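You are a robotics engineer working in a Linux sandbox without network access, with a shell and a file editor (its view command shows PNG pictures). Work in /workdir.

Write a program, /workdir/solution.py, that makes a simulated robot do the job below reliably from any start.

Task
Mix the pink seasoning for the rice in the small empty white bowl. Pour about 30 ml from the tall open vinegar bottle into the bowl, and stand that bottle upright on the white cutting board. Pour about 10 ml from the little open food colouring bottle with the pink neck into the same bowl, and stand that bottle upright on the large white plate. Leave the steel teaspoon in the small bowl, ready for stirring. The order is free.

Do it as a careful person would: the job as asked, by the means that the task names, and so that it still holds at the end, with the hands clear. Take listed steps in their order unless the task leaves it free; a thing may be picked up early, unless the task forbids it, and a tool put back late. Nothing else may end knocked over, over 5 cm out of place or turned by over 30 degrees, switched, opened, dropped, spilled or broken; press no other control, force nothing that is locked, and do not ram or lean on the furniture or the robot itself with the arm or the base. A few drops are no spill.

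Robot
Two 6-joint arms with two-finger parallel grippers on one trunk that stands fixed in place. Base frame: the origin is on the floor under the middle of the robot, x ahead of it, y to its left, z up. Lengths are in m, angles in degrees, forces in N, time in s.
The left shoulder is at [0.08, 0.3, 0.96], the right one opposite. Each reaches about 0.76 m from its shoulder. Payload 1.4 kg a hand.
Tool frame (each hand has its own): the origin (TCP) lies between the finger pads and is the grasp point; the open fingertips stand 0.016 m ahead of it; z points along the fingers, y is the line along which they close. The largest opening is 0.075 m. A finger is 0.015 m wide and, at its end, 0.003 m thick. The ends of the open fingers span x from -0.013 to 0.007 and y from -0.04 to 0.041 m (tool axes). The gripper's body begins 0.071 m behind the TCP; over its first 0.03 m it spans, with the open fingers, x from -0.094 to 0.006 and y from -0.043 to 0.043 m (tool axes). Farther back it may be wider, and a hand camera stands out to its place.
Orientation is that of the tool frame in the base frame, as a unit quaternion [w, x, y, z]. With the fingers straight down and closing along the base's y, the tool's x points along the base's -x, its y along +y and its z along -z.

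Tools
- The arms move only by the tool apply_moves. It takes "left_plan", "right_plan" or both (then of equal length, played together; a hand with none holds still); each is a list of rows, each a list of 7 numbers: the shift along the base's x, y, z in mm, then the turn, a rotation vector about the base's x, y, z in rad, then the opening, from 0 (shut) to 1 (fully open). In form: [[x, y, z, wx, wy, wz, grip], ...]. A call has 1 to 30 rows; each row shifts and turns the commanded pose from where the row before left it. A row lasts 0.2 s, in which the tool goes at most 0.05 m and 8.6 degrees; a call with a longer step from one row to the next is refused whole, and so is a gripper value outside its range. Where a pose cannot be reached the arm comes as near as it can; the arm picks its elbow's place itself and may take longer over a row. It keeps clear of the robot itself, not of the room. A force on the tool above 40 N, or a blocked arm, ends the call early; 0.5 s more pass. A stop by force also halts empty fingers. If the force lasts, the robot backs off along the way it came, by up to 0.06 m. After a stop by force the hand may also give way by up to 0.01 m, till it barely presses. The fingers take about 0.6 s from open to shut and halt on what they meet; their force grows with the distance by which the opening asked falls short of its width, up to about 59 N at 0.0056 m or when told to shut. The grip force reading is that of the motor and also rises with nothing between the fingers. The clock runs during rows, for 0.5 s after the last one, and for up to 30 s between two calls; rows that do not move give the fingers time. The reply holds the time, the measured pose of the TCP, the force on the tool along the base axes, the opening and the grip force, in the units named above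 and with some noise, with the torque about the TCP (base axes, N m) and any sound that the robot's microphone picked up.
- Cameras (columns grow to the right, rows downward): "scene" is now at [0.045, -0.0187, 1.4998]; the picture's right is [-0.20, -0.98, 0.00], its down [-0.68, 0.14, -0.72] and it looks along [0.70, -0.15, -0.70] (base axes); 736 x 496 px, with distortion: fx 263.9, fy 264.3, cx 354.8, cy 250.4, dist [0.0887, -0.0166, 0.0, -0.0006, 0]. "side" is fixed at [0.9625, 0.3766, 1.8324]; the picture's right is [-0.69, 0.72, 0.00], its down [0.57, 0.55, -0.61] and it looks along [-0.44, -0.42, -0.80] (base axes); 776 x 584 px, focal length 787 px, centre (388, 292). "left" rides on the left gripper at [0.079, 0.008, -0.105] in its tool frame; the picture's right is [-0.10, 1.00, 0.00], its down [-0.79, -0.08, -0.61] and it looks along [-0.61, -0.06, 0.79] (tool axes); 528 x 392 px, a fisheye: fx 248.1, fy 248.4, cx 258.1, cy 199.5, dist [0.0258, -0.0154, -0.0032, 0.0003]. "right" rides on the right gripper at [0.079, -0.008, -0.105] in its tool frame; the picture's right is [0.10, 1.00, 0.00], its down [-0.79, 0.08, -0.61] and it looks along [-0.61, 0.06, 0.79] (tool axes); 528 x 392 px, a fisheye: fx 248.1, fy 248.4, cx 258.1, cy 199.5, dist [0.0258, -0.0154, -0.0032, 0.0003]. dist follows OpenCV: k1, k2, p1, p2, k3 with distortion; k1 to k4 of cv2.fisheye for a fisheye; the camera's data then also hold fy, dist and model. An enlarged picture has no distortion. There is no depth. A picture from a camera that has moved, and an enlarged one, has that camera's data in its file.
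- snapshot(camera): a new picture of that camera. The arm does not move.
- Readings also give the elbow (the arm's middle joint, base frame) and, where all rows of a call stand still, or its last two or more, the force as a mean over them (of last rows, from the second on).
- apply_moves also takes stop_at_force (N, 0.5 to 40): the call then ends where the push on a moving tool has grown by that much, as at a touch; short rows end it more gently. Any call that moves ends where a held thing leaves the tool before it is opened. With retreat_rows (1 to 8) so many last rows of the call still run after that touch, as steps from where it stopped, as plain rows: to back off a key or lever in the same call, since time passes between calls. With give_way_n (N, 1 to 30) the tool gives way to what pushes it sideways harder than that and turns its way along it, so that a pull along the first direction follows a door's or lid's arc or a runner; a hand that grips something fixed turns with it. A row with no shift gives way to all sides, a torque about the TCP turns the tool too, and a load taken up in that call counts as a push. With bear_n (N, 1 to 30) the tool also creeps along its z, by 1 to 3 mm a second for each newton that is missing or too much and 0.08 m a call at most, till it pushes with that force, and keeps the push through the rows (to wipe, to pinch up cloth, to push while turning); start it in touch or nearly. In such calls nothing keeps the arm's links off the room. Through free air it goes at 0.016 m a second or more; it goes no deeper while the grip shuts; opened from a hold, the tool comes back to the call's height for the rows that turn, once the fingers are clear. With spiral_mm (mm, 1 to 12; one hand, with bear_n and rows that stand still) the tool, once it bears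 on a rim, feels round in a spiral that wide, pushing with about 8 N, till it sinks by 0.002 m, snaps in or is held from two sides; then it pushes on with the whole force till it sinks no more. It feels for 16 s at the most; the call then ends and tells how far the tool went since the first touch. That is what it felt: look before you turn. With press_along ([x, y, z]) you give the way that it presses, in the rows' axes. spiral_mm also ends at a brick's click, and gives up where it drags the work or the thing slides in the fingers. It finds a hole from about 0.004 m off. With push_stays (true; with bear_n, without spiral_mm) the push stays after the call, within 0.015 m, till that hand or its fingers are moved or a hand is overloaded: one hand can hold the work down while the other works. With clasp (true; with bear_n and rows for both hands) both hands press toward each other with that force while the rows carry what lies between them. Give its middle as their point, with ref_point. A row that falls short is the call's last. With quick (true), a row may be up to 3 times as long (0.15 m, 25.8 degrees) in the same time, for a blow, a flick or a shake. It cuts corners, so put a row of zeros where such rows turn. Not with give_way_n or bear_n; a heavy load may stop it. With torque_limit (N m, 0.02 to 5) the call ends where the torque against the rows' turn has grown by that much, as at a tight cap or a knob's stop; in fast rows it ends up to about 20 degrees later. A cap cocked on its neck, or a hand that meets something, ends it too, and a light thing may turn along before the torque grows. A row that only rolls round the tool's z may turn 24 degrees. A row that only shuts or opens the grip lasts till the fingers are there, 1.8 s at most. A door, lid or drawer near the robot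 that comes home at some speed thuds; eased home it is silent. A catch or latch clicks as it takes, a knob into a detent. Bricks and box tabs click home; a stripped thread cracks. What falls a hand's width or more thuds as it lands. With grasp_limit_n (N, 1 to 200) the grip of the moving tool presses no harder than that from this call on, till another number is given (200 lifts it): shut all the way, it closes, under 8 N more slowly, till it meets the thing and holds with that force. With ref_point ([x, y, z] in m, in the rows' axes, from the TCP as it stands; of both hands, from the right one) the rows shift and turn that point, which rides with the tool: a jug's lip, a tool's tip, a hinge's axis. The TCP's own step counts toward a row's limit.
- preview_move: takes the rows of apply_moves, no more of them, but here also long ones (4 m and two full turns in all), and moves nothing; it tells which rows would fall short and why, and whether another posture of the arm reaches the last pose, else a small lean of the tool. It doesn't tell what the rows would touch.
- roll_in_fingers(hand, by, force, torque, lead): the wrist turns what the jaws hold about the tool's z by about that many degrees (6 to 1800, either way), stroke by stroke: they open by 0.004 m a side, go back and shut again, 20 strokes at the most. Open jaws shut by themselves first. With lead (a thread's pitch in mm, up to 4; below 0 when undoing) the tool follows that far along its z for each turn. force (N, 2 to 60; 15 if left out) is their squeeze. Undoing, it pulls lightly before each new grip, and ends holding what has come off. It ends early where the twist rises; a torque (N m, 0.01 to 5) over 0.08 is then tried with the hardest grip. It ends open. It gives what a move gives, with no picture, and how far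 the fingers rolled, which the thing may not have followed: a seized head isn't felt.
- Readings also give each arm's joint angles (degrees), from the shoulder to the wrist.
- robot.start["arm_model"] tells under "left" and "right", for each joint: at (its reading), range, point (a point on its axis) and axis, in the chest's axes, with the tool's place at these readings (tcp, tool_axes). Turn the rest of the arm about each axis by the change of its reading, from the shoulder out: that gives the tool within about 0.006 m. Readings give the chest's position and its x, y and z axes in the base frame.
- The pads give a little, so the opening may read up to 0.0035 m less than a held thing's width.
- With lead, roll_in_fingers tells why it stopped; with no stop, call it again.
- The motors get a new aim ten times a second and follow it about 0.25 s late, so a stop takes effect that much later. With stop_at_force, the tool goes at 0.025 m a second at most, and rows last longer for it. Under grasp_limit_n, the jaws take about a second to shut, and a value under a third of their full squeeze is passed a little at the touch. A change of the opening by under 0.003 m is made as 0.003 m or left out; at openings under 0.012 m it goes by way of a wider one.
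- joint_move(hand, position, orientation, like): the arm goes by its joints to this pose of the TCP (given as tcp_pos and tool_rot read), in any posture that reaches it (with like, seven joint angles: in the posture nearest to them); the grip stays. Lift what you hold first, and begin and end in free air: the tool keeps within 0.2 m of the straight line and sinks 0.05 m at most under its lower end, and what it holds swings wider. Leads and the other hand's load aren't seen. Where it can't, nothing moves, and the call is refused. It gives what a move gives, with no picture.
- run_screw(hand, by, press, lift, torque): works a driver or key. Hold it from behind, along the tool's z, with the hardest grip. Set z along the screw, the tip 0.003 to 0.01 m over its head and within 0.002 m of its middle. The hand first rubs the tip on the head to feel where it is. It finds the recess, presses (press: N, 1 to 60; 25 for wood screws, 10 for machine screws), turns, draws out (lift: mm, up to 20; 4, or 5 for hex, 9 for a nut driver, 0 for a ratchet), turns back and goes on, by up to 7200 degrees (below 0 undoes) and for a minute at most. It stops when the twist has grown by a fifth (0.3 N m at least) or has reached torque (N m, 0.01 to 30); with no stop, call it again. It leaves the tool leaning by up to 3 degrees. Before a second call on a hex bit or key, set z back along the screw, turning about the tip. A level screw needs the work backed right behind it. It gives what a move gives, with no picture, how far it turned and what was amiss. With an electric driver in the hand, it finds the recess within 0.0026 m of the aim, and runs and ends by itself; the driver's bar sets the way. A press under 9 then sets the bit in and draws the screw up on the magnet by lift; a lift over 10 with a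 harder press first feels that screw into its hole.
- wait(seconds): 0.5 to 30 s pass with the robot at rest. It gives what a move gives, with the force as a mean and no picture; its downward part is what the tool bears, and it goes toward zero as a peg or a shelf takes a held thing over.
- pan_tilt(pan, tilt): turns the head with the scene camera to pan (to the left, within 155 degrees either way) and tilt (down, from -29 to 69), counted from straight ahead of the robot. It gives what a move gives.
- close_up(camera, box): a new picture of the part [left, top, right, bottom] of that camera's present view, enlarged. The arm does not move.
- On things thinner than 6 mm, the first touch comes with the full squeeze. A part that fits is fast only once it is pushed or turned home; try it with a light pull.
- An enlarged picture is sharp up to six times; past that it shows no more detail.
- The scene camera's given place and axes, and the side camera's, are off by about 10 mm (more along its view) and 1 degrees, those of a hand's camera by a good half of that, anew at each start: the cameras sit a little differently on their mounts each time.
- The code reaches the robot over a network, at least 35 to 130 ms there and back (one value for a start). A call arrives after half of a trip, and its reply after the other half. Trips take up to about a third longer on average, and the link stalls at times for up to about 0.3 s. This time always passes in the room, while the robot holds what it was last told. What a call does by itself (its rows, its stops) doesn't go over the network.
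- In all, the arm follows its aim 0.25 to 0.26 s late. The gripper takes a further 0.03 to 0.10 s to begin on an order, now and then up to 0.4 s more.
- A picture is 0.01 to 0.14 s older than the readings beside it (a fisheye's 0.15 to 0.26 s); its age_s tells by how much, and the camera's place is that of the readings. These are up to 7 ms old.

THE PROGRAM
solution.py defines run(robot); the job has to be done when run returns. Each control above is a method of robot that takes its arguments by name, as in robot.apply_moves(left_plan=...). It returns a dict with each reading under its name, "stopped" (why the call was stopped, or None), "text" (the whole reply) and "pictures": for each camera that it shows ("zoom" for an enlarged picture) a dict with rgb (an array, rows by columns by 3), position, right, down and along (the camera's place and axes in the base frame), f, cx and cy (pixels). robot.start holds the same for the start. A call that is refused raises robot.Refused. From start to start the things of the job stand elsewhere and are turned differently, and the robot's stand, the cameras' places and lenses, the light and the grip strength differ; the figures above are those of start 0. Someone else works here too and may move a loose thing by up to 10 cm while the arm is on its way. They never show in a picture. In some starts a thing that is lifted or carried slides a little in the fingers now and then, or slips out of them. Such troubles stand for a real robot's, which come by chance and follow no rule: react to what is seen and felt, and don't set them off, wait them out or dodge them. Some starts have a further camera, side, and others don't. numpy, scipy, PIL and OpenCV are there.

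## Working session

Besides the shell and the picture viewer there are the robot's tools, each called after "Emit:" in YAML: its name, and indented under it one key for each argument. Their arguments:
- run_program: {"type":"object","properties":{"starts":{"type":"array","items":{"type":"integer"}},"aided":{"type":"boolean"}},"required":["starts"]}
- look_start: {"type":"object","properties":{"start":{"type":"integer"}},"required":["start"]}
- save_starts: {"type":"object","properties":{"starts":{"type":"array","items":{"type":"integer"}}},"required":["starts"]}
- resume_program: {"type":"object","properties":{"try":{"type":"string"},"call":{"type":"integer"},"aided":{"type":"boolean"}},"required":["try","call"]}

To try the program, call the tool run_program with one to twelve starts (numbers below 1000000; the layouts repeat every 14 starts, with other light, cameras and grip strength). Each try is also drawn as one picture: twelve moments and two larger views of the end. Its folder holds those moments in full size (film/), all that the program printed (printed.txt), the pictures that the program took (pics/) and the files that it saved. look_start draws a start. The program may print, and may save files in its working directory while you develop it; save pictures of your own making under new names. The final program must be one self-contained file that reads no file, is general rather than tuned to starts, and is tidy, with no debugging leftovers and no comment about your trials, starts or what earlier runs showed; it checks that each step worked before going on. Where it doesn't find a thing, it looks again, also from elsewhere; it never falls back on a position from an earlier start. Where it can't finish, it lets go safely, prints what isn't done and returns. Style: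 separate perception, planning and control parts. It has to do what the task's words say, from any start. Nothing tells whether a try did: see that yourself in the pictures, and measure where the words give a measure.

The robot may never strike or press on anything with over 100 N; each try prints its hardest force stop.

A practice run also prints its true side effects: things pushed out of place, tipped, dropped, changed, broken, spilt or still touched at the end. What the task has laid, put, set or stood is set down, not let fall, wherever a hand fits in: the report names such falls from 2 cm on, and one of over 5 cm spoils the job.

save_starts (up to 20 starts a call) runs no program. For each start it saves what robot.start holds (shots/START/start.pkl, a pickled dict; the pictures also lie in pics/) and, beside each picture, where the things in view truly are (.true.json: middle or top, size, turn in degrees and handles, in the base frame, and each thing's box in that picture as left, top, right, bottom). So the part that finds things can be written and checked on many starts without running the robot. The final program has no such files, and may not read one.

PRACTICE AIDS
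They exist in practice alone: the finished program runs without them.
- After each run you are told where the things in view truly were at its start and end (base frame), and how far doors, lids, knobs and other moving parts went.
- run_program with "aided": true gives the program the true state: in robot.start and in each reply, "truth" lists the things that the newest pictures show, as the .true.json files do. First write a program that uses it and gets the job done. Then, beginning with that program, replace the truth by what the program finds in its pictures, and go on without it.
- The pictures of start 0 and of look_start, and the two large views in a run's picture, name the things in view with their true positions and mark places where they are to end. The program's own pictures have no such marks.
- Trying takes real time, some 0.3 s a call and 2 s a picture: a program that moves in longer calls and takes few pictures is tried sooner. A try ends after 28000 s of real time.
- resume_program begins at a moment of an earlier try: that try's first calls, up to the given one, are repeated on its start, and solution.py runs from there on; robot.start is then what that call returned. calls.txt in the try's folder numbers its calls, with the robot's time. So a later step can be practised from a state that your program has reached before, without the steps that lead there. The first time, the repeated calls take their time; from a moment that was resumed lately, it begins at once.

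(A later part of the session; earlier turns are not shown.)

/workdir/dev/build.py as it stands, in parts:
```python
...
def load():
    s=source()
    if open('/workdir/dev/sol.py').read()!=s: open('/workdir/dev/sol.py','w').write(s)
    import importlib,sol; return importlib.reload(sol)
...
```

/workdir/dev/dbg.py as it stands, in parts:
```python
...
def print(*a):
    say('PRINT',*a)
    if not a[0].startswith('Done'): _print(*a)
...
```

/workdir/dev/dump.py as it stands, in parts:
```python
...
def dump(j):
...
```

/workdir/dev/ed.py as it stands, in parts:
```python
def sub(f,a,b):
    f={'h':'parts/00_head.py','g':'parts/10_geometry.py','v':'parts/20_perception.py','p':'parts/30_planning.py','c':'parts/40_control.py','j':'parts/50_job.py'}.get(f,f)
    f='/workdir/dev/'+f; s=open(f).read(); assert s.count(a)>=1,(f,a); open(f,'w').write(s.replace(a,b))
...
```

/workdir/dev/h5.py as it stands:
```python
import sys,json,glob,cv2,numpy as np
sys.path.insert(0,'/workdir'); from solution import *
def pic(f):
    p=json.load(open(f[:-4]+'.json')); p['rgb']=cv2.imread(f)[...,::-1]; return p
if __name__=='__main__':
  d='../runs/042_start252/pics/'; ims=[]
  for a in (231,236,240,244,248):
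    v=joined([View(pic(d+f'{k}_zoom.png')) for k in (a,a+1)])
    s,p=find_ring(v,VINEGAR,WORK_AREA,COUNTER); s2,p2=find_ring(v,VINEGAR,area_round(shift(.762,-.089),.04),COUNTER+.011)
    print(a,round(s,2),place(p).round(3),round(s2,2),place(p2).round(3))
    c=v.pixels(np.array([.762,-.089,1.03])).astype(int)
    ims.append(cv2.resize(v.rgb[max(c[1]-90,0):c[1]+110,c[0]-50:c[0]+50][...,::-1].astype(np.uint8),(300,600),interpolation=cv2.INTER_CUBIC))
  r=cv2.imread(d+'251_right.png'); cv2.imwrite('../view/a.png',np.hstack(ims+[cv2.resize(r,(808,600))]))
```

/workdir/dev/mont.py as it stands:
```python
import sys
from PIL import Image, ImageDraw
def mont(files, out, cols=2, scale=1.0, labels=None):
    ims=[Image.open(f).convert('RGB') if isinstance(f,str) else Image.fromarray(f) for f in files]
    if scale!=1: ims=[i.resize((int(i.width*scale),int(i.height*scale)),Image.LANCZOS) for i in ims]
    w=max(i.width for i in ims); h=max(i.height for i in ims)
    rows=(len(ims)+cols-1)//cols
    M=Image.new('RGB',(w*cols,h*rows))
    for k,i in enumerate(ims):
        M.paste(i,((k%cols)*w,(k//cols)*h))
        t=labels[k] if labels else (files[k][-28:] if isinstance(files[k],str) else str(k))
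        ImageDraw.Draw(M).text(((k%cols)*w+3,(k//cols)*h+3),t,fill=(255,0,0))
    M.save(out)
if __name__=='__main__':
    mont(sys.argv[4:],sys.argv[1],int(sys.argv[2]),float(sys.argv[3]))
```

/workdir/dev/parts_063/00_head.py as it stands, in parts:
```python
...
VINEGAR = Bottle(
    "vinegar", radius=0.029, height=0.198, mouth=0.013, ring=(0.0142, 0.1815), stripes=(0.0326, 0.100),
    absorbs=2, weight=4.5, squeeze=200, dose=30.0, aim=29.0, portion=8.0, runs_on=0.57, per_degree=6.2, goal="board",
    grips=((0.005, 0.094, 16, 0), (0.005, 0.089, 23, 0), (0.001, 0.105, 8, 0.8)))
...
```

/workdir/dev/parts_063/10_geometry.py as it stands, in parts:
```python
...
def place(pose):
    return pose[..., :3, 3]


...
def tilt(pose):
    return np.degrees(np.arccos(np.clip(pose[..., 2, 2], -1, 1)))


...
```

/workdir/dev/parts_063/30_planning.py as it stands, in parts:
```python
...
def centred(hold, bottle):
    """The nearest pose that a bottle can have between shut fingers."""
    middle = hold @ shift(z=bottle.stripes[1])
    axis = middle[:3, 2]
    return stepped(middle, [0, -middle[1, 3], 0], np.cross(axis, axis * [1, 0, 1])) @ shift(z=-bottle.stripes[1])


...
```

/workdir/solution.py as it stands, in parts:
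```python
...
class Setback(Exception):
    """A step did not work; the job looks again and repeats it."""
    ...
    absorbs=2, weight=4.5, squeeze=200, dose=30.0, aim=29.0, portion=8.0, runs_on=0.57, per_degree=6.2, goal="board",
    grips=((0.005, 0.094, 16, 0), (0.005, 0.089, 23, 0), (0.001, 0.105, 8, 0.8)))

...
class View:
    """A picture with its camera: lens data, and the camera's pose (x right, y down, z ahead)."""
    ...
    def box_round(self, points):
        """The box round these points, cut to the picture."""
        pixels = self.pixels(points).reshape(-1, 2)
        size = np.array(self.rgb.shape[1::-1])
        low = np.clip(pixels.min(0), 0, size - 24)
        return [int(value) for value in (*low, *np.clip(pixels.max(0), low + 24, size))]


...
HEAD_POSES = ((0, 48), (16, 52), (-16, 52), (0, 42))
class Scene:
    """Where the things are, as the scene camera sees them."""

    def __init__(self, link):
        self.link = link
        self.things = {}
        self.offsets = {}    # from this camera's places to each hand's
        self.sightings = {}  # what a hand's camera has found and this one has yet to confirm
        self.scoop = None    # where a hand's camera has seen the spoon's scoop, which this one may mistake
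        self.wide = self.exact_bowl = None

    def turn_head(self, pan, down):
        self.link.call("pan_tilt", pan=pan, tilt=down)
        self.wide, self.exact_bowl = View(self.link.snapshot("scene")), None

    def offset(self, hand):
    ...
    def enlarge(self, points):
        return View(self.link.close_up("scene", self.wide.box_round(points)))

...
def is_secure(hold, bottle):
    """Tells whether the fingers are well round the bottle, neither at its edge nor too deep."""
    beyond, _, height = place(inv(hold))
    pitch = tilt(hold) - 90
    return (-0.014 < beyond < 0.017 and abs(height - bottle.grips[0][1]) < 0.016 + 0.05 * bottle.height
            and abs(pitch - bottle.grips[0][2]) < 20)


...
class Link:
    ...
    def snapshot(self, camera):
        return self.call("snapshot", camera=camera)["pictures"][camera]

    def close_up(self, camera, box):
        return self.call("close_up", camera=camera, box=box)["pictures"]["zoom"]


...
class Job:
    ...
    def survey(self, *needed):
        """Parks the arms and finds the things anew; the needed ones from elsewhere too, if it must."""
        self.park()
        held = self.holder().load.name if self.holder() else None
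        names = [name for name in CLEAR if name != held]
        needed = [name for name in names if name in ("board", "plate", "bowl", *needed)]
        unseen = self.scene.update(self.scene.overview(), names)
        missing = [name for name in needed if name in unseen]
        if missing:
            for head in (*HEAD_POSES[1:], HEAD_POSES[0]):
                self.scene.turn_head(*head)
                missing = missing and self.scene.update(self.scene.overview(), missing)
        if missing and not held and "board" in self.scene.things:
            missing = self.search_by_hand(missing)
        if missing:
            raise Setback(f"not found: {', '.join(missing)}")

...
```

```bash
cd /workdir/dev; cat > n2.py <<'E'
import pickle,numpy as np
R=pickle.load(open('n1.pkl','rb'))
for d,o in R:
    if isinstance(o,str) or not o: print(d[8:20],o); continue
    s=f'{d[8:20]} {o[0][1][0]} y{o[0][7]:+.2f} p{o[0][2]:.0f} b{o[0][3]*1000:.0f} |'
    for a,b in zip(o,o[1:]):
        g=(b[5] or 0)-(a[5] or 0); dp=b[2]-a[2]; db=(b[3]-a[3])*1000; dh=(b[4]-a[4])*1000
        s+=' '+('.' if abs(g)<.8 else f'{g:.0f}')+(f'[{dp:+.1f},{db:+.0f},{dh:+.0f}]' if abs(dp)>.8 or abs(db)>1.5 or abs(dh)>2 else '')
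    print(s)
E
python3 n2.py
```

```text
063_start321 l y+0.64 p15 b6 | . . . . . 8 9[+6.1,+1,-1] 6 11
063_start322 r y-0.44 p10 b4 | . . . . 7 6 12 -1 .[+3.1,+0,+0] .[+2.3,+0,+0] . . 3
063_start323 r y-0.53 p15 b4 | . . . . 4[+2.2,+0,-1] -4[-2.1,-0,+1] 13 5 4 12
063_start324 r y-0.53 p18 b7 | . .[+1.8,+1,-0] .[+2.6,+1,-0] . .[+4.2,+1,+0] . 12[-1.9,+5,+1] . . . 8 25[-2.9,+6,+2]
063_start325 r y-0.47 p17 b7 | . . . . . . 8 4 11 9
063_start326 r y-0.62 p8 b2 | . . . . 3 10 7 4 2 8
063_start327 []
063_start328 FileNotFoundError(2, 'No such file or directory')
063_start329 r y-0.53 p17 b8 | . . . . . 9 8 5 7
063_start330 FileNotFoundError(2, 'No such file or directory')
063_start331 l y+0.51 p18 b7 | . . . . 11 5 7 6
063_start332 r y-0.63 p7 b4 | . .[+2.0,+1,-0] . . .[+1.7,+1,-0] . 2 12 6 4 .[+3.6,+1,-0] 5
062_start309 r y-0.55 p18 b8 | . . . -2 13 3 11 3
062_start310 r y-0.55 p16 b7 | . . . . 1[+2.0,+1,-1] 18[+3.2,+0,+0] 5 . . 1 4
062_start311 r y-0.47 p17 b7 | . . . . . 12 5 6 7
062_start312 r y-0.62 p7 b4 | . .[+3.4,+2,+0] . -1 12 3 9 .[+2.5,+1,+0] 2 7
062_start313 r y-0.54 p18 b7 | . . . 13[+3.1,+1,-0] 4 5 9
062_start314 FileNotFoundError(2, 'No such file or directory')
062_start315 r y-0.54 p29 b6 | . .[+1.7,-3,+2] . . . .[+0.6,-1,+3] . 2[+1.0,+1,-0] 17 4 8
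062_start316 l y+0.67 p16 b5 | . . . . . . 9 6 8 11
062_start317 r y-0.62 p17 b10 | . . 5 7 6 6 7
062_start318 r y-0.62 p8 b2 | . . 1 .[+1.7,+2,-0] . . . 9[+5.3,+3,-0] 12 2 .[+2.9,+0,+0] 7
062_start319 r y-0.61 p8 b2 | . . . . . . . . 12 8 3 11
062_start320 r y-0.67 p7 b1 | . . . . . . 8 10 4 11
055_start297 r y-0.46 p20 b10 | . . .[+3.8,+1,-0] . . -2 13 3 10 7
055_start298 r y-0.61 p8 b2 | . . .[+3.1,+1,+0] . 8 10 5 4 4
055_start299 FileNotFoundError(2, 'No such file or directory')
055_start300 FileNotFoundError(2, 'No such file or directory')
055_start301 r y-0.55 p17 b7 | . . . . . -1 13 3 9 2 7
055_start302 l y+0.67 p18 b7 | . . . . . 7 10 5 10
055_start303 r y-0.62 p15 b6 | . . .[+1.6,+0,-1] 7 7 8 10
055_start304 r y-0.72 p22 b10 | . . . 6 7 7 4 9
055_start305 r y-0.62 p17 b6 | . . . . . . . -2 13 6 6 5
055_start306 r y-0.66 p7 b4 | 1 . . . . . 8 5 8 11
055_start307 []
055_start308 r y-0.42 p8 b2 | . . . . -2 11 5 9 9
052_start285 r y-0.65 p18 b8 | . .[+1.3,+2,-0] . . . . . .[+3.2,+1,-0] . . . . . .
052_start286 r y-0.52 p20 b10 | . . . . -2 15 5 6[+1.8,+6,+1] 2 8
052_start287 r y-0.52 p23 b9 | . .[+1.3,+3,+1] . . . . 8[-2.3,+5,+1] 2 9 6 1
052_start288 l y+0.68 p18 b6 | . . . . . -2 15 5 5 7
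052_start289 r y-0.63 p19 b8 | . . . . 9 9 6 7
052_start290 r y-0.60 p8 b1 | . . . . 5[+2.7,-0,+0] 1 11[+3.3,-0,+0] 2 . 6 -2[+2.4,+0,+0] 3 3
052_start291 r y-0.61 p10 b3 | . .[+1.9,+1,+0] . .[+2.7,-0,+0] . . . 3 12 9 7
052_start292 r y-0.66 p8 b2 | . . . . . 1 12 5 6 9
052_start293 l y+0.64 p14 b9 | . . .[+5.7,+3,-1] . .[+3.3,+1,-0] . 2 16 4 7
052_start294 r y-0.43 p10 b5 | . . . . 2 17 1 3 11
052_start295 r y-0.54 p19 b9 | . . . 2 15 4 9
052_start296 r y-0.55 p16 b5 | . . . . 4 10 5 6 6
051_start273 r y-0.54 p23 b7 | . . . . -2 12 3 7 4 10
051_start274 l y+0.68 p17 b8 | . . . .[+2.9,+3,-1] . . 12 3 9 9
051_start275 r y-0.64 p16 b6 | . . . . 2 10 6[+0.5,+2,-0] 5 6
051_start276 r y-0.62 p8 b2 | . . . . . . 8 8 5 7
051_start277 r y-0.63 p18 b7 | 10 9 8
051_start278 []
051_start279 l y+0.65 p18 b8 | . . . . . . 9 7 6 8
051_start280 r y-0.42 p8 b1 | . . . . 3 17 3 8
051_start281 r y-0.54 p17 b8 | . . . . 4 13 4 4 6[+3.5,+3,-0]
051_start282 r y-0.55 p16 b5 | . . . . -1 18 2 4 6
051_start283 r y-0.41 p17 b8 | . . . . . . . 13 3 9 9
051_start284 r y-0.61 p8 b1 | . . 2 17 6 4
```

```bash
cd /workdir/dev; cat > n3.py <<'E'
import glob,pickle,numpy as np
from h5 import *
rows=[]
for f in sorted(glob.glob('../runs/0[345]*/log.pkl')):
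    try: L=pickle.load(open(f,'rb'))
    except Exception as e: continue
    prev=None
    for e in L:
        if e.get('B')=='vinegar' and e.get('held') and e['res'][0]>.55:
            h=centred(e['res'][1],VINEGAR); hand=e['args']['camera']
            cur=(place(inv(h))[0]*1000,tilt(h)-90,place(inv(h))[2]*1000,e['state'][hand+'_width']*1000,'dose' in e['stack'],e['state']['time'])
            if prev and cur[5]-prev[5]<25: rows.append((f[8:20],prev,cur))
            prev=cur
        elif e.get('B') and not e.get('held'): prev=None
pickle.dump(rows,open('n3.pkl','wb'))
A=np.array([(p[0],c[0]-p[0],c[1]-p[1],c[2]-p[2],p[3],c[3],p[4] and c[4],p[1]) for _,p,c in rows])
print(len(A))
for lo,hi in ((-20,-3),(-3,0),(0,2),(2,4),(4,6),(6,8),(8,10),(10,12),(12,15),(15,30)):
    m=(A[:,0]>=lo)&(A[:,0]<hi)&(A[:,6]>0); ev=m&((abs(A[:,1])>1.5)|(abs(A[:,2])>1.2))
    print(lo,hi,m.sum(),ev.sum(),'w',A[m,4].mean().round(2) if m.any() else '', ' '.join(f'{a[2]:+.0f}/{a[1]:+.0f}' for a in A[ev][:40]))
E
python3 n3.py
```

```text
1403
-20 -3 0 0 w  
-3 0 12 4 w 55.7 +4/+0 +4/-1 +3/-1 +4/+1
0 2 69 8 w 56.19 +3/-1 +2/-1 +5/+0 +3/-0 +3/-1 +7/-1 +3/-0 +5/-1
2 4 95 4 w 56.12 +3/-0 +4/-1 +3/-0 +1/-1
4 6 122 2 w 55.82 -1/-0 +2/-3
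6 8 306 14 w 55.94 +4/+1 -0/+2 +3/+1 +2/+1 +3/+2 +3/+2 +7/+2 +10/+3 +6/+2 +3/-0 +3/-2 +3/+1 +3/+1 +4/+2
8 10 233 17 w 55.47 +3/+1 +2/+0 +1/+0 +0/+3 +3/+3 +2/+1 +3/+1 -2/-1 +2/+1 +3/+2 +3/+2 +2/+2 +3/+0 +4/+2 +2/+1 +5/+1 +1/+3
10 12 54 9 w 55.12 +3/+2 -1/+3 +3/+3 -2/+5 +1/+5 +4/+2 +6/+2 +1/+1 +3/+1
12 15 17 1 w 54.72 -2/+4
15 30 12 2 w 54.3 -2/+4 -2/+4
```

```bash
cd /workdir/dev; ls ../shots | wc -l; ls ../shots/*/pics/*side.png | wc -l; python3 - <<'E'
import glob,json,numpy as np
fs=sorted(glob.glob('../shots/*/pics/*side.json'))
for f in fs[:14]:
    j=json.load(open(f)); print(f.split('/')[2],np.round(j['position'],2),np.round(j['along'],2),round(j['f']),j.get('dist'))
from mont import mont
import cv2
mont([cv2.imread(f[:-5]+'.png')[...,::-1] for f in fs[:8]]+[cv2.imread(glob.glob('../runs/063_start330/pics/*scene.png')[-1])[...,::-1]],'../view/a.png',3,0.6,[f.split('/')[2] for f in fs[:8]]+['330'])
E
ls ../runs/063_start330/pics | head -8
```

```text
80
80
0 [0.96 0.38 1.83] [-0.44 -0.42 -0.8 ] 787 None
1 [0.51 0.7  1.73] [-0.06 -0.72 -0.7 ] 741 None
10 [0.7  0.52 1.82] [-0.21 -0.57 -0.8 ] 720 None
100 [ 0.95 -0.38  1.76] [-0.47  0.33 -0.82] 566 None
101 [0.8  0.8  2.06] [-0.25 -0.62 -0.74] 802 None
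102 [0.89 0.6  1.68] [-0.35 -0.65 -0.68] 766 None
103 [ 0.17 -0.53  1.76] [ 0.34  0.47 -0.82] 576 None
104 [0.88 0.61 1.78] [-0.42 -0.55 -0.72] 704 None
105 [ 0.59 -0.52  1.84] [-0.01  0.55 -0.84] 740 None
106 [0.35 0.64 1.82] [ 0.09 -0.55 -0.83] 604 None
107 [ 0.48 -0.51  1.8 ] [ 0.02  0.6  -0.8 ] 745 None
108 [ 0.88 -0.46  1.8 ] [-0.39  0.37 -0.84] 541 None
109 [ 0.26 -0.55  1.71] [ 0.22  0.61 -0.76] 633 None
11 [ 0.18 -0.52  1.7 ] [ 0.29  0.59 -0.75] 630 None
000_left.json
000_left.png
000_right.json
000_right.png
000_scene.json
000_scene.png
000_side.json
000_side.png
```

View /workdir/view/a.png

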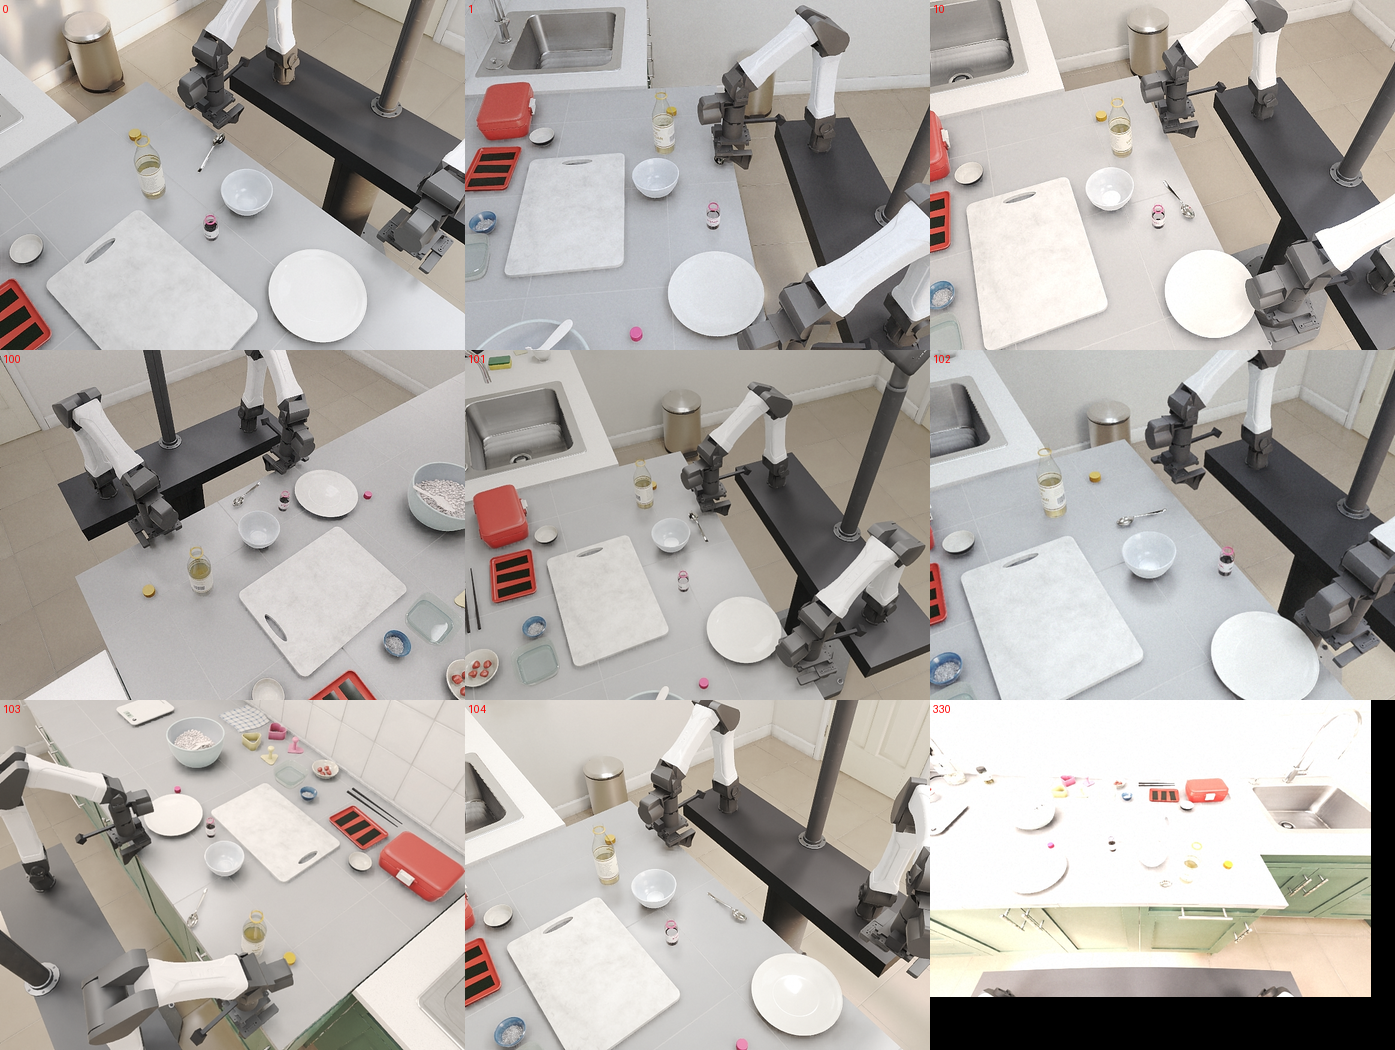

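```bash
cd /workdir/dev; cat ed.py; cat build.py; cat > e1.py <<'E'
from ed import *
sub('h',"grips=((0.005, 0.094, 16, 0), (0.005, 0.089, 23, 0), (0.001, 0.105, 8, 0.8)))","grips=((0.001, 0.094, 16, 0), (0.001, 0.089, 23, 0), (0.001, 0.105, 8, 0.8)))")
sub('p','''    """Tells whether the fingers are well round the bottle, neither at its edge nor too deep."""''','''    """Tells whether the bottle lies on the pads: neither at the tips nor behind, where it is wedged inward."""''')
sub('p',"-0.014 < beyond < 0.017","-0.014 < beyond < 0.011")
sub('v','''    """Where the things are, as the scene camera sees them."""

    def __init__(self, link):
        self.link = link
''','''    """Where the things are, as a camera over the room sees them: the scene camera, or else the side one."""

    def __init__(self, link):
        self.link = link
        self.cameras = [name for name in ("scene", "side") if name in link.readings["pictures"]]
''')
sub('v','''        self.wide, self.exact_bowl = View(self.link.snapshot("scene")), None
''','''        self.wide, self.exact_bowl = View(self.link.snapshot(self.cameras[0])), None

    def change_camera(self):
        if len(self.cameras) > 1:
            self.cameras.reverse()
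            self.offsets = {}
            self.turn_head(*HEAD_POSES[0])
''')
sub('v','''self.link.close_up("scene", self.wide.box_round(points))''','''self.link.close_up(self.cameras[0], self.wide.box_round(points))''')
sub('j','''        if missing:
            raise Setback(f"not found: {', '.join(missing)}")
''','''        if missing and not held:
            self.scene.change_camera()
        if missing:
            raise Setback(f"not found: {', '.join(missing)}")
''')
E
python3 e1.py; cat > side.py <<'E'
_si=Scene.__init__
def _si2(s,l):
    _si(s,l); s.cameras.reverse()
Scene.__init__=_si2
E
python3 build.py side.py dbg.py; tail -5 ../solution.py; sed -n 80,100p dbg.py
```

```text
def sub(f,a,b):
    f={'h':'parts/00_head.py','g':'parts/10_geometry.py','v':'parts/20_perception.py','p':'parts/30_planning.py','c':'parts/40_control.py','j':'parts/50_job.py'}.get(f,f)
    f='/workdir/dev/'+f; s=open(f).read(); assert s.count(a)>=1,(f,a); open(f,'w').write(s.replace(a,b))
import re
def between(f,a,b,new):
    f={'h':'parts/00_head.py','g':'parts/10_geometry.py','v':'parts/20_perception.py','p':'parts/30_planning.py','c':'parts/40_control.py','j':'parts/50_job.py'}.get(f,f)
    f='/workdir/dev/'+f; s=open(f).read(); i=s.index(a); j=s.index(b,i) if b else len(s); open(f,'w').write(s[:i]+new+s[j:])
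import glob,sys
def source(extra=()):
    s='\n\n\n'.join(open(f).read().strip('\n') for f in sorted(glob.glob('/workdir/dev/parts/*.py')))
    return s.rstrip()+'\n'+''.join('\n'+open('/workdir/dev/'+e).read() for e in extra)
def load():
    s=source()
    if open('/workdir/dev/sol.py').read()!=s: open('/workdir/dev/sol.py','w').write(s)
    import importlib,sol; return importlib.reload(sol)
if __name__=='__main__': open('/workdir/solution.py','w').write(source(sys.argv[1:]))
    try: j.run()
    except Exception: say(traceback.format_exc()); raise
    finally:
        for k,v in _DOS.items(): _print(k,*v,f'= {[d.poured for n,d in j.dosings.items() if n[:3]==k][0]:.1f}')
        open('dbg.txt','w').write('\n'.join(_TXT)+'\n'); pickle.dump(_LOG,open('log.pkl','wb'))
    finally:
        for k,v in _DOS.items(): _print(k,*v,f'= {[d.poured for n,d in j.dosings.items() if n[:3]==k][0]:.1f}')
        open('dbg.txt','w').write('\n'.join(_TXT)+'\n'); pickle.dump(_LOG,open('log.pkl','wb'))
```

```bash
cd /workdir/dev; python3 - <<'E'
from ed import *
sub('v','''[name for name in ("scene", "side") if name in link.readings["pictures"]]''','''["scene", "side"] if "side" in link.readings["pictures"] else ["scene"]''')
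E
python3 build.py side.py dbg.py; python3 -c "import ast;ast.parse(open('../solution.py').read())"
```

```text
(no output)
```

Emit:
run_program:
  starts: [330,324,0,100,101,103,105,109]
  aided: true

```text
start 330: the program ran to its end; ended at 422 s after 247 calls; force stops 0; side effects: none; picture: runs/064_start330/film.png
truly, at the start (base frame, m): rice vinegar bottle middle [0.44, -0.178, 0.999], turned -157.0 degrees; small rice bowl middle [0.524, -0.049, 0.93], turned 66.0 degrees; board top [0.765, 0.03, 0.911], turned -88.0 degrees; food colouring bottle middle [0.584, 0.116, 0.943], turned 26.0 degrees; serving plate top [0.468, 0.379, 0.906], turned -95.0 degrees; teaspoon middle [0.41, -0.05, 0.907], turned -90.0 degrees; vinegar cap middle [0.5, -0.35, 0.908], turned -90.0 degrees; serving plate middle [0.468, 0.379, 0.91], turned -95.0 degrees; right unit drawer middle [0.577, -0.25, 0.78], slid to 0.0 (shut 0.0, open 0.475); colouring cap middle [0.6, 0.38, 0.908], turned -90.0 degrees; right middle cupboard door middle [0.379, 0.226, 0.51], turned to 0.0 degrees (shut 0.0, open 108.0)
truly, at the end (base frame, m): rice vinegar bottle middle [0.712, 0.115, 1.01], turned -134.0 degrees; small rice bowl middle [0.524, -0.049, 0.93], turned 66.0 degrees; board top [0.765, 0.03, 0.911], turned -89.0 degrees; food colouring bottle middle [0.474, 0.381, 0.949], turned 59.0 degrees; serving plate top [0.468, 0.379, 0.906], turned -95.0 degrees; teaspoon middle [0.55, -0.017, 0.951], turned -147.0 degrees; serving plate middle [0.468, 0.379, 0.91], turned -95.0 degrees
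truly, parts that move: right unit drawer slides from 0 (shut) to 475 (open) mm: 0 at the start, 0 to 0 on the way, 0 at the end; right middle cupboard door turns from 0 (shut) to 108 (open) degrees: 0 at the start, 0 to 0 on the way, 0 at the end
col . . . 86.4:2.2 88.2:6.8 90.3:9.0 90.4:9.0 90.4:9.1 90.8:11.2 = 11.1
vin . . . 84.4:-2.2 86.0:9.3 86.0:18.7 86.0:20.4 86.5:27.8 = 26.9

start 324: the program ran to its end; ended at 579 s after 349 calls; force stops 0; side effects: none; picture: runs/064_start324/film.png
truly, at the start (base frame, m): rice vinegar bottle middle [0.568, -0.224, 0.999], turned -75.0 degrees; small rice bowl middle [0.529, -0.008, 0.93], turned -125.0 degrees; board top [0.765, 0.03, 0.911], turned -88.0 degrees; food colouring bottle middle [0.482, 0.126, 0.943], turned 71.0 degrees; serving plate top [0.52, 0.27, 0.906], turned -90.0 degrees; teaspoon middle [0.372, 0.066, 0.907], turned -75.0 degrees; serving plate middle [0.52, 0.27, 0.91], turned -90.0 degrees; vinegar cap middle [0.5, -0.35, 0.908], turned -90.0 degrees; right unit drawer middle [0.577, -0.25, 0.78], slid to 0.0 (shut 0.0, open 0.475); colouring cap middle [0.6, 0.38, 0.908], turned -90.0 degrees; right middle cupboard door middle [0.379, 0.226, 0.51], turned to 0.0 degrees (shut 0.0, open 108.0)
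truly, at the end (base frame, m): rice vinegar bottle middle [0.673, -0.115, 1.01], turned -61.0 degrees; small rice bowl middle [0.529, -0.008, 0.93], turned -125.0 degrees; board top [0.765, 0.03, 0.911], turned -88.0 degrees; food colouring bottle middle [0.529, 0.263, 0.949], turned 106.0 degrees; serving plate top [0.52, 0.27, 0.906], turned -90.0 degrees; teaspoon middle [0.549, 0.024, 0.95], turned -144.0 degrees
truly, parts that move: right unit drawer slides from 0 (shut) to 475 (open) mm: 0 at the start, 0 to 0 on the way, 0 at the end; right middle cupboard door turns from 0 (shut) to 108 (open) degrees: 0 at the start, 0 to 0 on the way, 0 at the end; lunch box catch turns from 0 (shut) to 100 (open) degrees: 0 at the start, 0 to 0 on the way, 0 at the end
Trying again: not found: colouring
Trying again: the right arm has stopped in row 8 (right hand): the held thing left the tool; the commanded pose is now the measured one
Trying again: the spoon is not where it was
col . . . . 88.6:2.5 90.5:6.4 92.5:7.8 92.7:8.4 92.9:10.0 = 11.4
vin . . . . . . 87.5:1.2 88.7:1.1 89.3:16.2 88.2:17.3 89.0:21.4 88.9:30.1 = 30.1

start 0: the program ran to its end; ended at 480 s after 297 calls; force stops 0; side effects: none; picture: runs/064_start0/film.png
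truly, at the start (base frame, m): rice vinegar bottle middle [0.629, -0.229, 0.999], turned -92.0 degrees; small rice bowl middle [0.502, -0.042, 0.93], turned 126.0 degrees; board top [0.815, -0.02, 0.911], turned -88.0 degrees; food colouring bottle middle [0.62, -0.039, 0.943], turned -17.0 degrees; serving plate top [0.57, 0.22, 0.906], turned -90.0 degrees; teaspoon middle [0.452, -0.214, 0.907], turned -162.0 degrees; vinegar cap middle [0.55, -0.4, 0.908], turned -90.0 degrees; serving plate middle [0.57, 0.22, 0.91], turned -90.0 degrees; right unit drawer middle [0.627, -0.3, 0.78], slid to 0.0 (shut 0.0, open 0.475); colouring cap middle [0.65, 0.33, 0.908], turned -90.0 degrees; right middle cupboard door middle [0.429, 0.176, 0.51], turned to 0.0 degrees (shut 0.0, open 108.0)
truly, at the end (base frame, m): rice vinegar bottle middle [0.739, -0.125, 1.01], turned -98.0 degrees; small rice bowl middle [0.502, -0.042, 0.93], turned 126.0 degrees; board top [0.815, -0.02, 0.911], turned -89.0 degrees; food colouring bottle middle [0.581, 0.211, 0.949], turned 7.0 degrees; serving plate top [0.57, 0.22, 0.906], turned -90.0 degrees; teaspoon middle [0.536, -0.034, 0.949], turned -150.0 degrees; vinegar cap middle [0.55, -0.4, 0.908], turned -90.0 degrees
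truly, parts that move: right unit drawer slides from 0 (shut) to 475 (open) mm: 0 at the start, 0 to 0 on the way, 0 at the end; right middle cupboard door turns from 0 (shut) to 108 (open) degrees: 0 at the start, 0 to 0 on the way, 0 at the end; lunch box catch turns from 0 (shut) to 100 (open) degrees: 0 at the start, 0 to 0 on the way, 0 at the end
Trying again: not found: board
Trying again: the right arm has stopped in row 8 (right hand): the held thing left the tool; the commanded pose is now the measured one
col . . . 85.6:2.0 87.8:5.5 88.3:6.2 88.9:9.2 89.5:10.5 = 9.9
vin . . . 84.1:-1.0 85.8:9.5 85.7:12.9 86.4:23.5 86.3:26.1 86.6:31.8 = 32.1

start 100: the program ran to its end; ended at 513 s after 333 calls; force stops 0; side effects: none; picture: runs/064_start100/film.png
truly, at the start (base frame, m): rice vinegar bottle middle [0.568, -0.224, 0.999], turned -75.0 degrees; small rice bowl middle [0.529, -0.008, 0.93], turned -125.0 degrees; board top [0.765, 0.03, 0.911], turned -88.0 degrees; food colouring bottle middle [0.482, 0.126, 0.943], turned 71.0 degrees; serving plate top [0.52, 0.27, 0.906], turned -90.0 degrees; teaspoon middle [0.372, 0.066, 0.907], turned -75.0 degrees; serving plate middle [0.52, 0.27, 0.91], turned -90.0 degrees; vinegar cap middle [0.5, -0.35, 0.908], turned -90.0 degrees; right unit drawer middle [0.577, -0.25, 0.78], slid to 0.0 (shut 0.0, open 0.475); colouring cap middle [0.6, 0.38, 0.908], turned -90.0 degrees; right middle cupboard door middle [0.379, 0.226, 0.51], turned to 0.0 degrees (shut 0.0, open 108.0)
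truly, at the end (base frame, m): rice vinegar bottle middle [0.718, -0.066, 1.01], turned -59.0 degrees; small rice bowl middle [0.529, -0.008, 0.93], turned -125.0 degrees; board top [0.765, 0.03, 0.911], turned -88.0 degrees; food colouring bottle middle [0.531, 0.266, 0.949], turned 108.0 degrees; serving plate top [0.52, 0.27, 0.906], turned -90.0 degrees; teaspoon middle [0.372, 0.066, 0.907], turned -75.0 degrees
truly, parts that move: right unit drawer slides from 0 (shut) to 475 (open) mm: 0 at the start, 0 to 0 on the way, 0 at the end; right middle cupboard door turns from 0 (shut) to 108 (open) degrees: 0 at the start, 0 to 0 on the way, 0 at the end; lunch box catch turns from 0 (shut) to 100 (open) degrees: 0 at the start, 0 to 0 on the way, 0 at the end
Trying again: the pool in the bowl is not in clear view
Trying again: the pool in the bowl is not in clear view
Trying again: the pool in the bowl is not in clear view
Trying again: the pool in the bowl is not in clear view
Trying again: the pool in the bowl is not in clear view
Trying again: the pool in the bowl is not in clear view
Trying again: the pool in the bowl is not in clear view
Trying again: the pool in the bowl is not in clear view
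Trying again: the pool in the bowl is not in clear view
Trying again: the pool in the bowl is not in clear view
Trying again: the pool in the bowl is not in clear view
Giving up on the step serve
NOT done: vinegar bottle on the board
col . . . 86.2:2.0 87.4:5.1 89.1:7.1 90.2:8.7 91.3:9.0 91.7:11.8 = 10.5
vin 80.3:1.6 81.7:1.5 82.9:1.7 84.5:1.7 85.9:0.7 87.0:12.6 86.7:17.0 87.6:22.6 87.8:29.1 = 29.1

start 101: the program ran to its end; ended at 196 s after 110 calls; force stops 0; side effects: none; picture: runs/064_start101/film.png
truly, at the start (base frame, m): rice vinegar bottle middle [0.547, -0.33, 0.999], turned -12.0 degrees; small rice bowl middle [0.524, -0.128, 0.93], turned 158.0 degrees; board top [0.765, -0.02, 0.911], turned -88.0 degrees; food colouring bottle middle [0.546, 0.04, 0.943], turned -7.0 degrees; serving plate top [0.445, 0.232, 0.906], turned 112.0 degrees; teaspoon middle [0.418, -0.164, 0.907], turned -89.0 degrees; serving plate middle [0.445, 0.232, 0.91], turned 112.0 degrees; vinegar cap middle [0.5, -0.4, 0.908], turned -90.0 degrees; right unit drawer middle [0.577, -0.3, 0.78], slid to 0.0 (shut 0.0, open 0.475); colouring cap middle [0.6, 0.33, 0.908], turned -90.0 degrees; right middle cupboard door middle [0.379, 0.176, 0.51], turned to 0.0 degrees (shut 0.0, open 108.0)
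truly, at the end (base frame, m): rice vinegar bottle middle [0.547, -0.33, 0.999], turned -12.0 degrees; small rice bowl middle [0.524, -0.128, 0.93], turned 158.0 degrees; board top [0.765, -0.02, 0.911], turned -88.0 degrees; food colouring bottle middle [0.432, 0.039, 0.943], turned 27.0 degrees; serving plate top [0.445, 0.232, 0.906], turned 112.0 degrees; teaspoon middle [0.418, -0.164, 0.907], turned -89.0 degrees; vinegar cap middle [0.5, -0.4, 0.908], turned -90.0 degrees
truly, parts that move: right unit drawer slides from 0 (shut) to 475 (open) mm: 0 at the start, 0 to 0 on the way, 0 at the end; right middle cupboard door turns from 0 (shut) to 108 (open) degrees: 0 at the start, 0 to 0 on the way, 0 at the end
Cannot go on: GiveUp('no more colouring comes out')
Giving up on the step serve
NOT done: 0.0 of 10 ml colouring poured
NOT done: colouring bottle on the plate
NOT done: 0.0 of 30 ml vinegar poured
NOT done: vinegar bottle on the board
NOT done: spoon in the bowl
col . . . . . . . . . . . . = 0.0

start 103: the program ran to its end; ended at 442 s after 253 calls; force stops 0; side effects: none; picture: runs/064_start103/film.png
truly, at the start (base frame, m): rice vinegar bottle middle [0.44, -0.271, 0.999], turned 11.0 degrees; small rice bowl middle [0.537, -0.008, 0.93], turned -87.0 degrees; board top [0.765, 0.03, 0.911], turned -88.0 degrees; food colouring bottle middle [0.579, 0.129, 0.943], turned 61.0 degrees; serving plate top [0.52, 0.27, 0.906], turned -90.0 degrees; teaspoon middle [0.393, -0.082, 0.907], turned -143.0 degrees; vinegar cap middle [0.5, -0.35, 0.908], turned -90.0 degrees; serving plate middle [0.52, 0.27, 0.91], turned -90.0 degrees; colouring cap middle [0.6, 0.38, 0.908], turned -90.0 degrees; right unit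 drawer middle [0.577, -0.25, 0.78], slid to 0.0 (shut 0.0, open 0.475); right middle cupboard door middle [0.379, 0.226, 0.51], turned to 0.0 degrees (shut 0.0, open 108.0)
truly, at the end (base frame, m): rice vinegar bottle middle [0.704, -0.095, 1.01], turned 31.0 degrees; small rice bowl middle [0.537, -0.008, 0.93], turned -87.0 degrees; board top [0.765, 0.03, 0.911], turned -88.0 degrees; food colouring bottle middle [0.525, 0.269, 0.949], turned 65.0 degrees; serving plate top [0.52, 0.27, 0.906], turned -90.0 degrees; teaspoon middle [0.568, 0.006, 0.949], turned -141.0 degrees
truly, parts that move: right unit drawer slides from 0 (shut) to 475 (open) mm: 0 at the start, 0 to 0 on the way, 0 at the end; right middle cupboard door turns from 0 (shut) to 108 (open) degrees: 0 at the start, 0 to 0 on the way, 0 at the end; lunch box catch turns from 0 (shut) to 100 (open) degrees: 0 at the start, 0 to 0 on the way, 0 at the end
Trying again: the spoon is not quite where it was expected
col . . . 86.5:1.8 88.7:6.8 90.6:9.0 91.0:9.7 = 10.1
vin . . . 83.0:-0.8 . 85.8:0.8 87.3:12.7 87.3:21.5 87.8:25.8 87.7:30.6 = 32.2

start 105: the program ran to its end; ended at 355 s after 228 calls; force stops 0; side effects: colouring is still touched; picture: runs/064_start105/film.png
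truly, at the start (base frame, m): rice vinegar bottle middle [0.687, -0.268, 0.999], turned 53.0 degrees; small rice bowl middle [0.563, -0.138, 0.93], turned 70.0 degrees; board top [0.815, -0.02, 0.911], turned -88.0 degrees; food colouring bottle middle [0.648, 0.002, 0.943], turned -78.0 degrees; serving plate top [0.488, 0.258, 0.906], turned 174.0 degrees; teaspoon middle [0.414, -0.032, 0.907], turned -98.0 degrees; serving plate middle [0.488, 0.258, 0.91], turned 174.0 degrees; vinegar cap middle [0.55, -0.4, 0.908], turned -90.0 degrees; right unit drawer middle [0.627, -0.3, 0.78], slid to 0.0 (shut 0.0, open 0.475); colouring cap middle [0.65, 0.33, 0.908], turned -90.0 degrees; right middle cupboard door middle [0.429, 0.176, 0.51], turned to 0.0 degrees (shut 0.0, open 108.0)
truly, at the end (base frame, m): rice vinegar bottle middle [0.687, -0.268, 0.999], turned 53.0 degrees; small rice bowl middle [0.563, -0.138, 0.93], turned 69.0 degrees; board top [0.815, -0.02, 0.911], turned -88.0 degrees; food colouring bottle middle [0.235, 0.636, 1.183], turned 16.0 degrees; serving plate top [0.488, 0.258, 0.906], turned 174.0 degrees; teaspoon middle [0.414, -0.032, 0.907], turned -98.0 degrees; vinegar cap middle [0.55, -0.4, 0.908], turned -90.0 degrees
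truly, parts that move: right unit drawer slides from 0 (shut) to 475 (open) mm: 0 at the start, 0 to 0 on the way, 0 at the end; right middle cupboard door turns from 0 (shut) to 108 (open) degrees: 0 at the start, 0 to 0 on the way, 0 at the end
Trying again: no place for the colouring bottle can be reached
Trying again: the pool in the bowl is not in clear view
Trying again: the pool in the bowl is not in clear view
Trying again: the pool in the bowl is not in clear view
Trying again: the pool in the bowl is not in clear view
Trying again: the pool in the bowl is not in clear view
Trying again: the pool in the bowl is not in clear view
Trying again: the pool in the bowl is not in clear view
Trying again: the pool in the bowl is not in clear view
Trying again: the pool in the bowl is not in clear view
Trying again: the pool in the bowl is not in clear view
Trying again: the pool in the bowl is not in clear view
Giving up on the step serve
While letting go: Setback('no place for the colouring bottle can be reached')
While letting go: Setback('no place for the colouring bottle can be reached')
While letting go: Setback('no place for the colouring bottle can be reached')
Trying again: no place for the colouring bottle can be reached
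Trying again: no place for the colouring bottle can be reached
Trying again: no place for the colouring bottle can be reached
Trying again: no place for the colouring bottle can be reached
Trying again: no place for the colouring bottle can be reached
Trying again: no place for the colouring bottle can be reached
Trying again: no place for the colouring bottle can be reached
Trying again: no place for the colouring bottle can be reached
Trying again: no place for the colouring bottle can be reached
Trying again: no place for the colouring bottle can be reached
Trying again: no place for the colouring bottle can be reached
Trying again: no place for the colouring bottle can be reached
Giving up on the step serve
While letting go: Setback('no place for the colouring bottle can be reached')
While letting go: Setback('no place for the colouring bottle can be reached')
While letting go: Setback('no place for the colouring bottle can be reached')
NOT done: colouring bottle on the plate
NOT done: 0.0 of 30 ml vinegar poured
NOT done: vinegar bottle on the board
NOT done: spoon in the bowl
col . 83.0:2.7 84.8:4.7 86.1:7.6 87.6:11.8 = 11.8

start 109: the program ran to its end; ended at 369 s after 227 calls; force stops 0; side effects: none; picture: runs/064_start109/film.png
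truly, at the start (base frame, m): rice vinegar bottle middle [0.574, -0.292, 0.999], turned 67.0 degrees; small rice bowl middle [0.528, 0.059, 0.93], turned 39.0 degrees; board top [0.765, 0.08, 0.911], turned -88.0 degrees; food colouring bottle middle [0.383, 0.19, 0.943], turned -17.0 degrees; serving plate top [0.52, 0.32, 0.906], turned -90.0 degrees; teaspoon middle [0.39, 0.041, 0.907], turned 111.0 degrees; vinegar cap middle [0.5, -0.3, 0.908], turned -90.0 degrees; serving plate middle [0.52, 0.32, 0.91], turned -90.0 degrees; right unit drawer middle [0.577, -0.2, 0.78], slid to 0.0 (shut 0.0, open 0.475); colouring cap middle [0.6, 0.43, 0.908], turned -90.0 degrees; right middle cupboard door middle [0.379, 0.276, 0.51], turned to 0.0 degrees (shut 0.0, open 108.0)
truly, at the end (base frame, m): rice vinegar bottle middle [0.702, -0.042, 1.01], turned 102.0 degrees; small rice bowl middle [0.528, 0.059, 0.93], turned 39.0 degrees; board top [0.765, 0.08, 0.911], turned -88.0 degrees; food colouring bottle middle [0.527, 0.324, 0.949], turned -2.0 degrees; serving plate top [0.52, 0.32, 0.906], turned -90.0 degrees; teaspoon middle [0.557, 0.033, 0.951], turned 144.0 degrees
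truly, parts that move: right unit drawer slides from 0 (shut) to 475 (open) mm: 0 at the start, 0 to 0 on the way, 0 at the end; right middle cupboard door turns from 0 (shut) to 108 (open) degrees: 0 at the start, 0 to 0 on the way, 0 at the end; lunch box catch turns from 0 (shut) to 100 (open) degrees: 0 at the start, 0 to 0 on the way, 0 at the end; lunch box lid turns from 0 (shut) to 105 (open) degrees: -0 at the start, -0 to -0 on the way, -0 at the end
col . 83.2:3.5 84.9:7.4 86.3:9.5 = 9.5
vin . . . . 85.8:1.2 86.9:13.1 87.1:20.2 87.2:23.8 87.9:25.2 87.7:27.6 = 28.5
```

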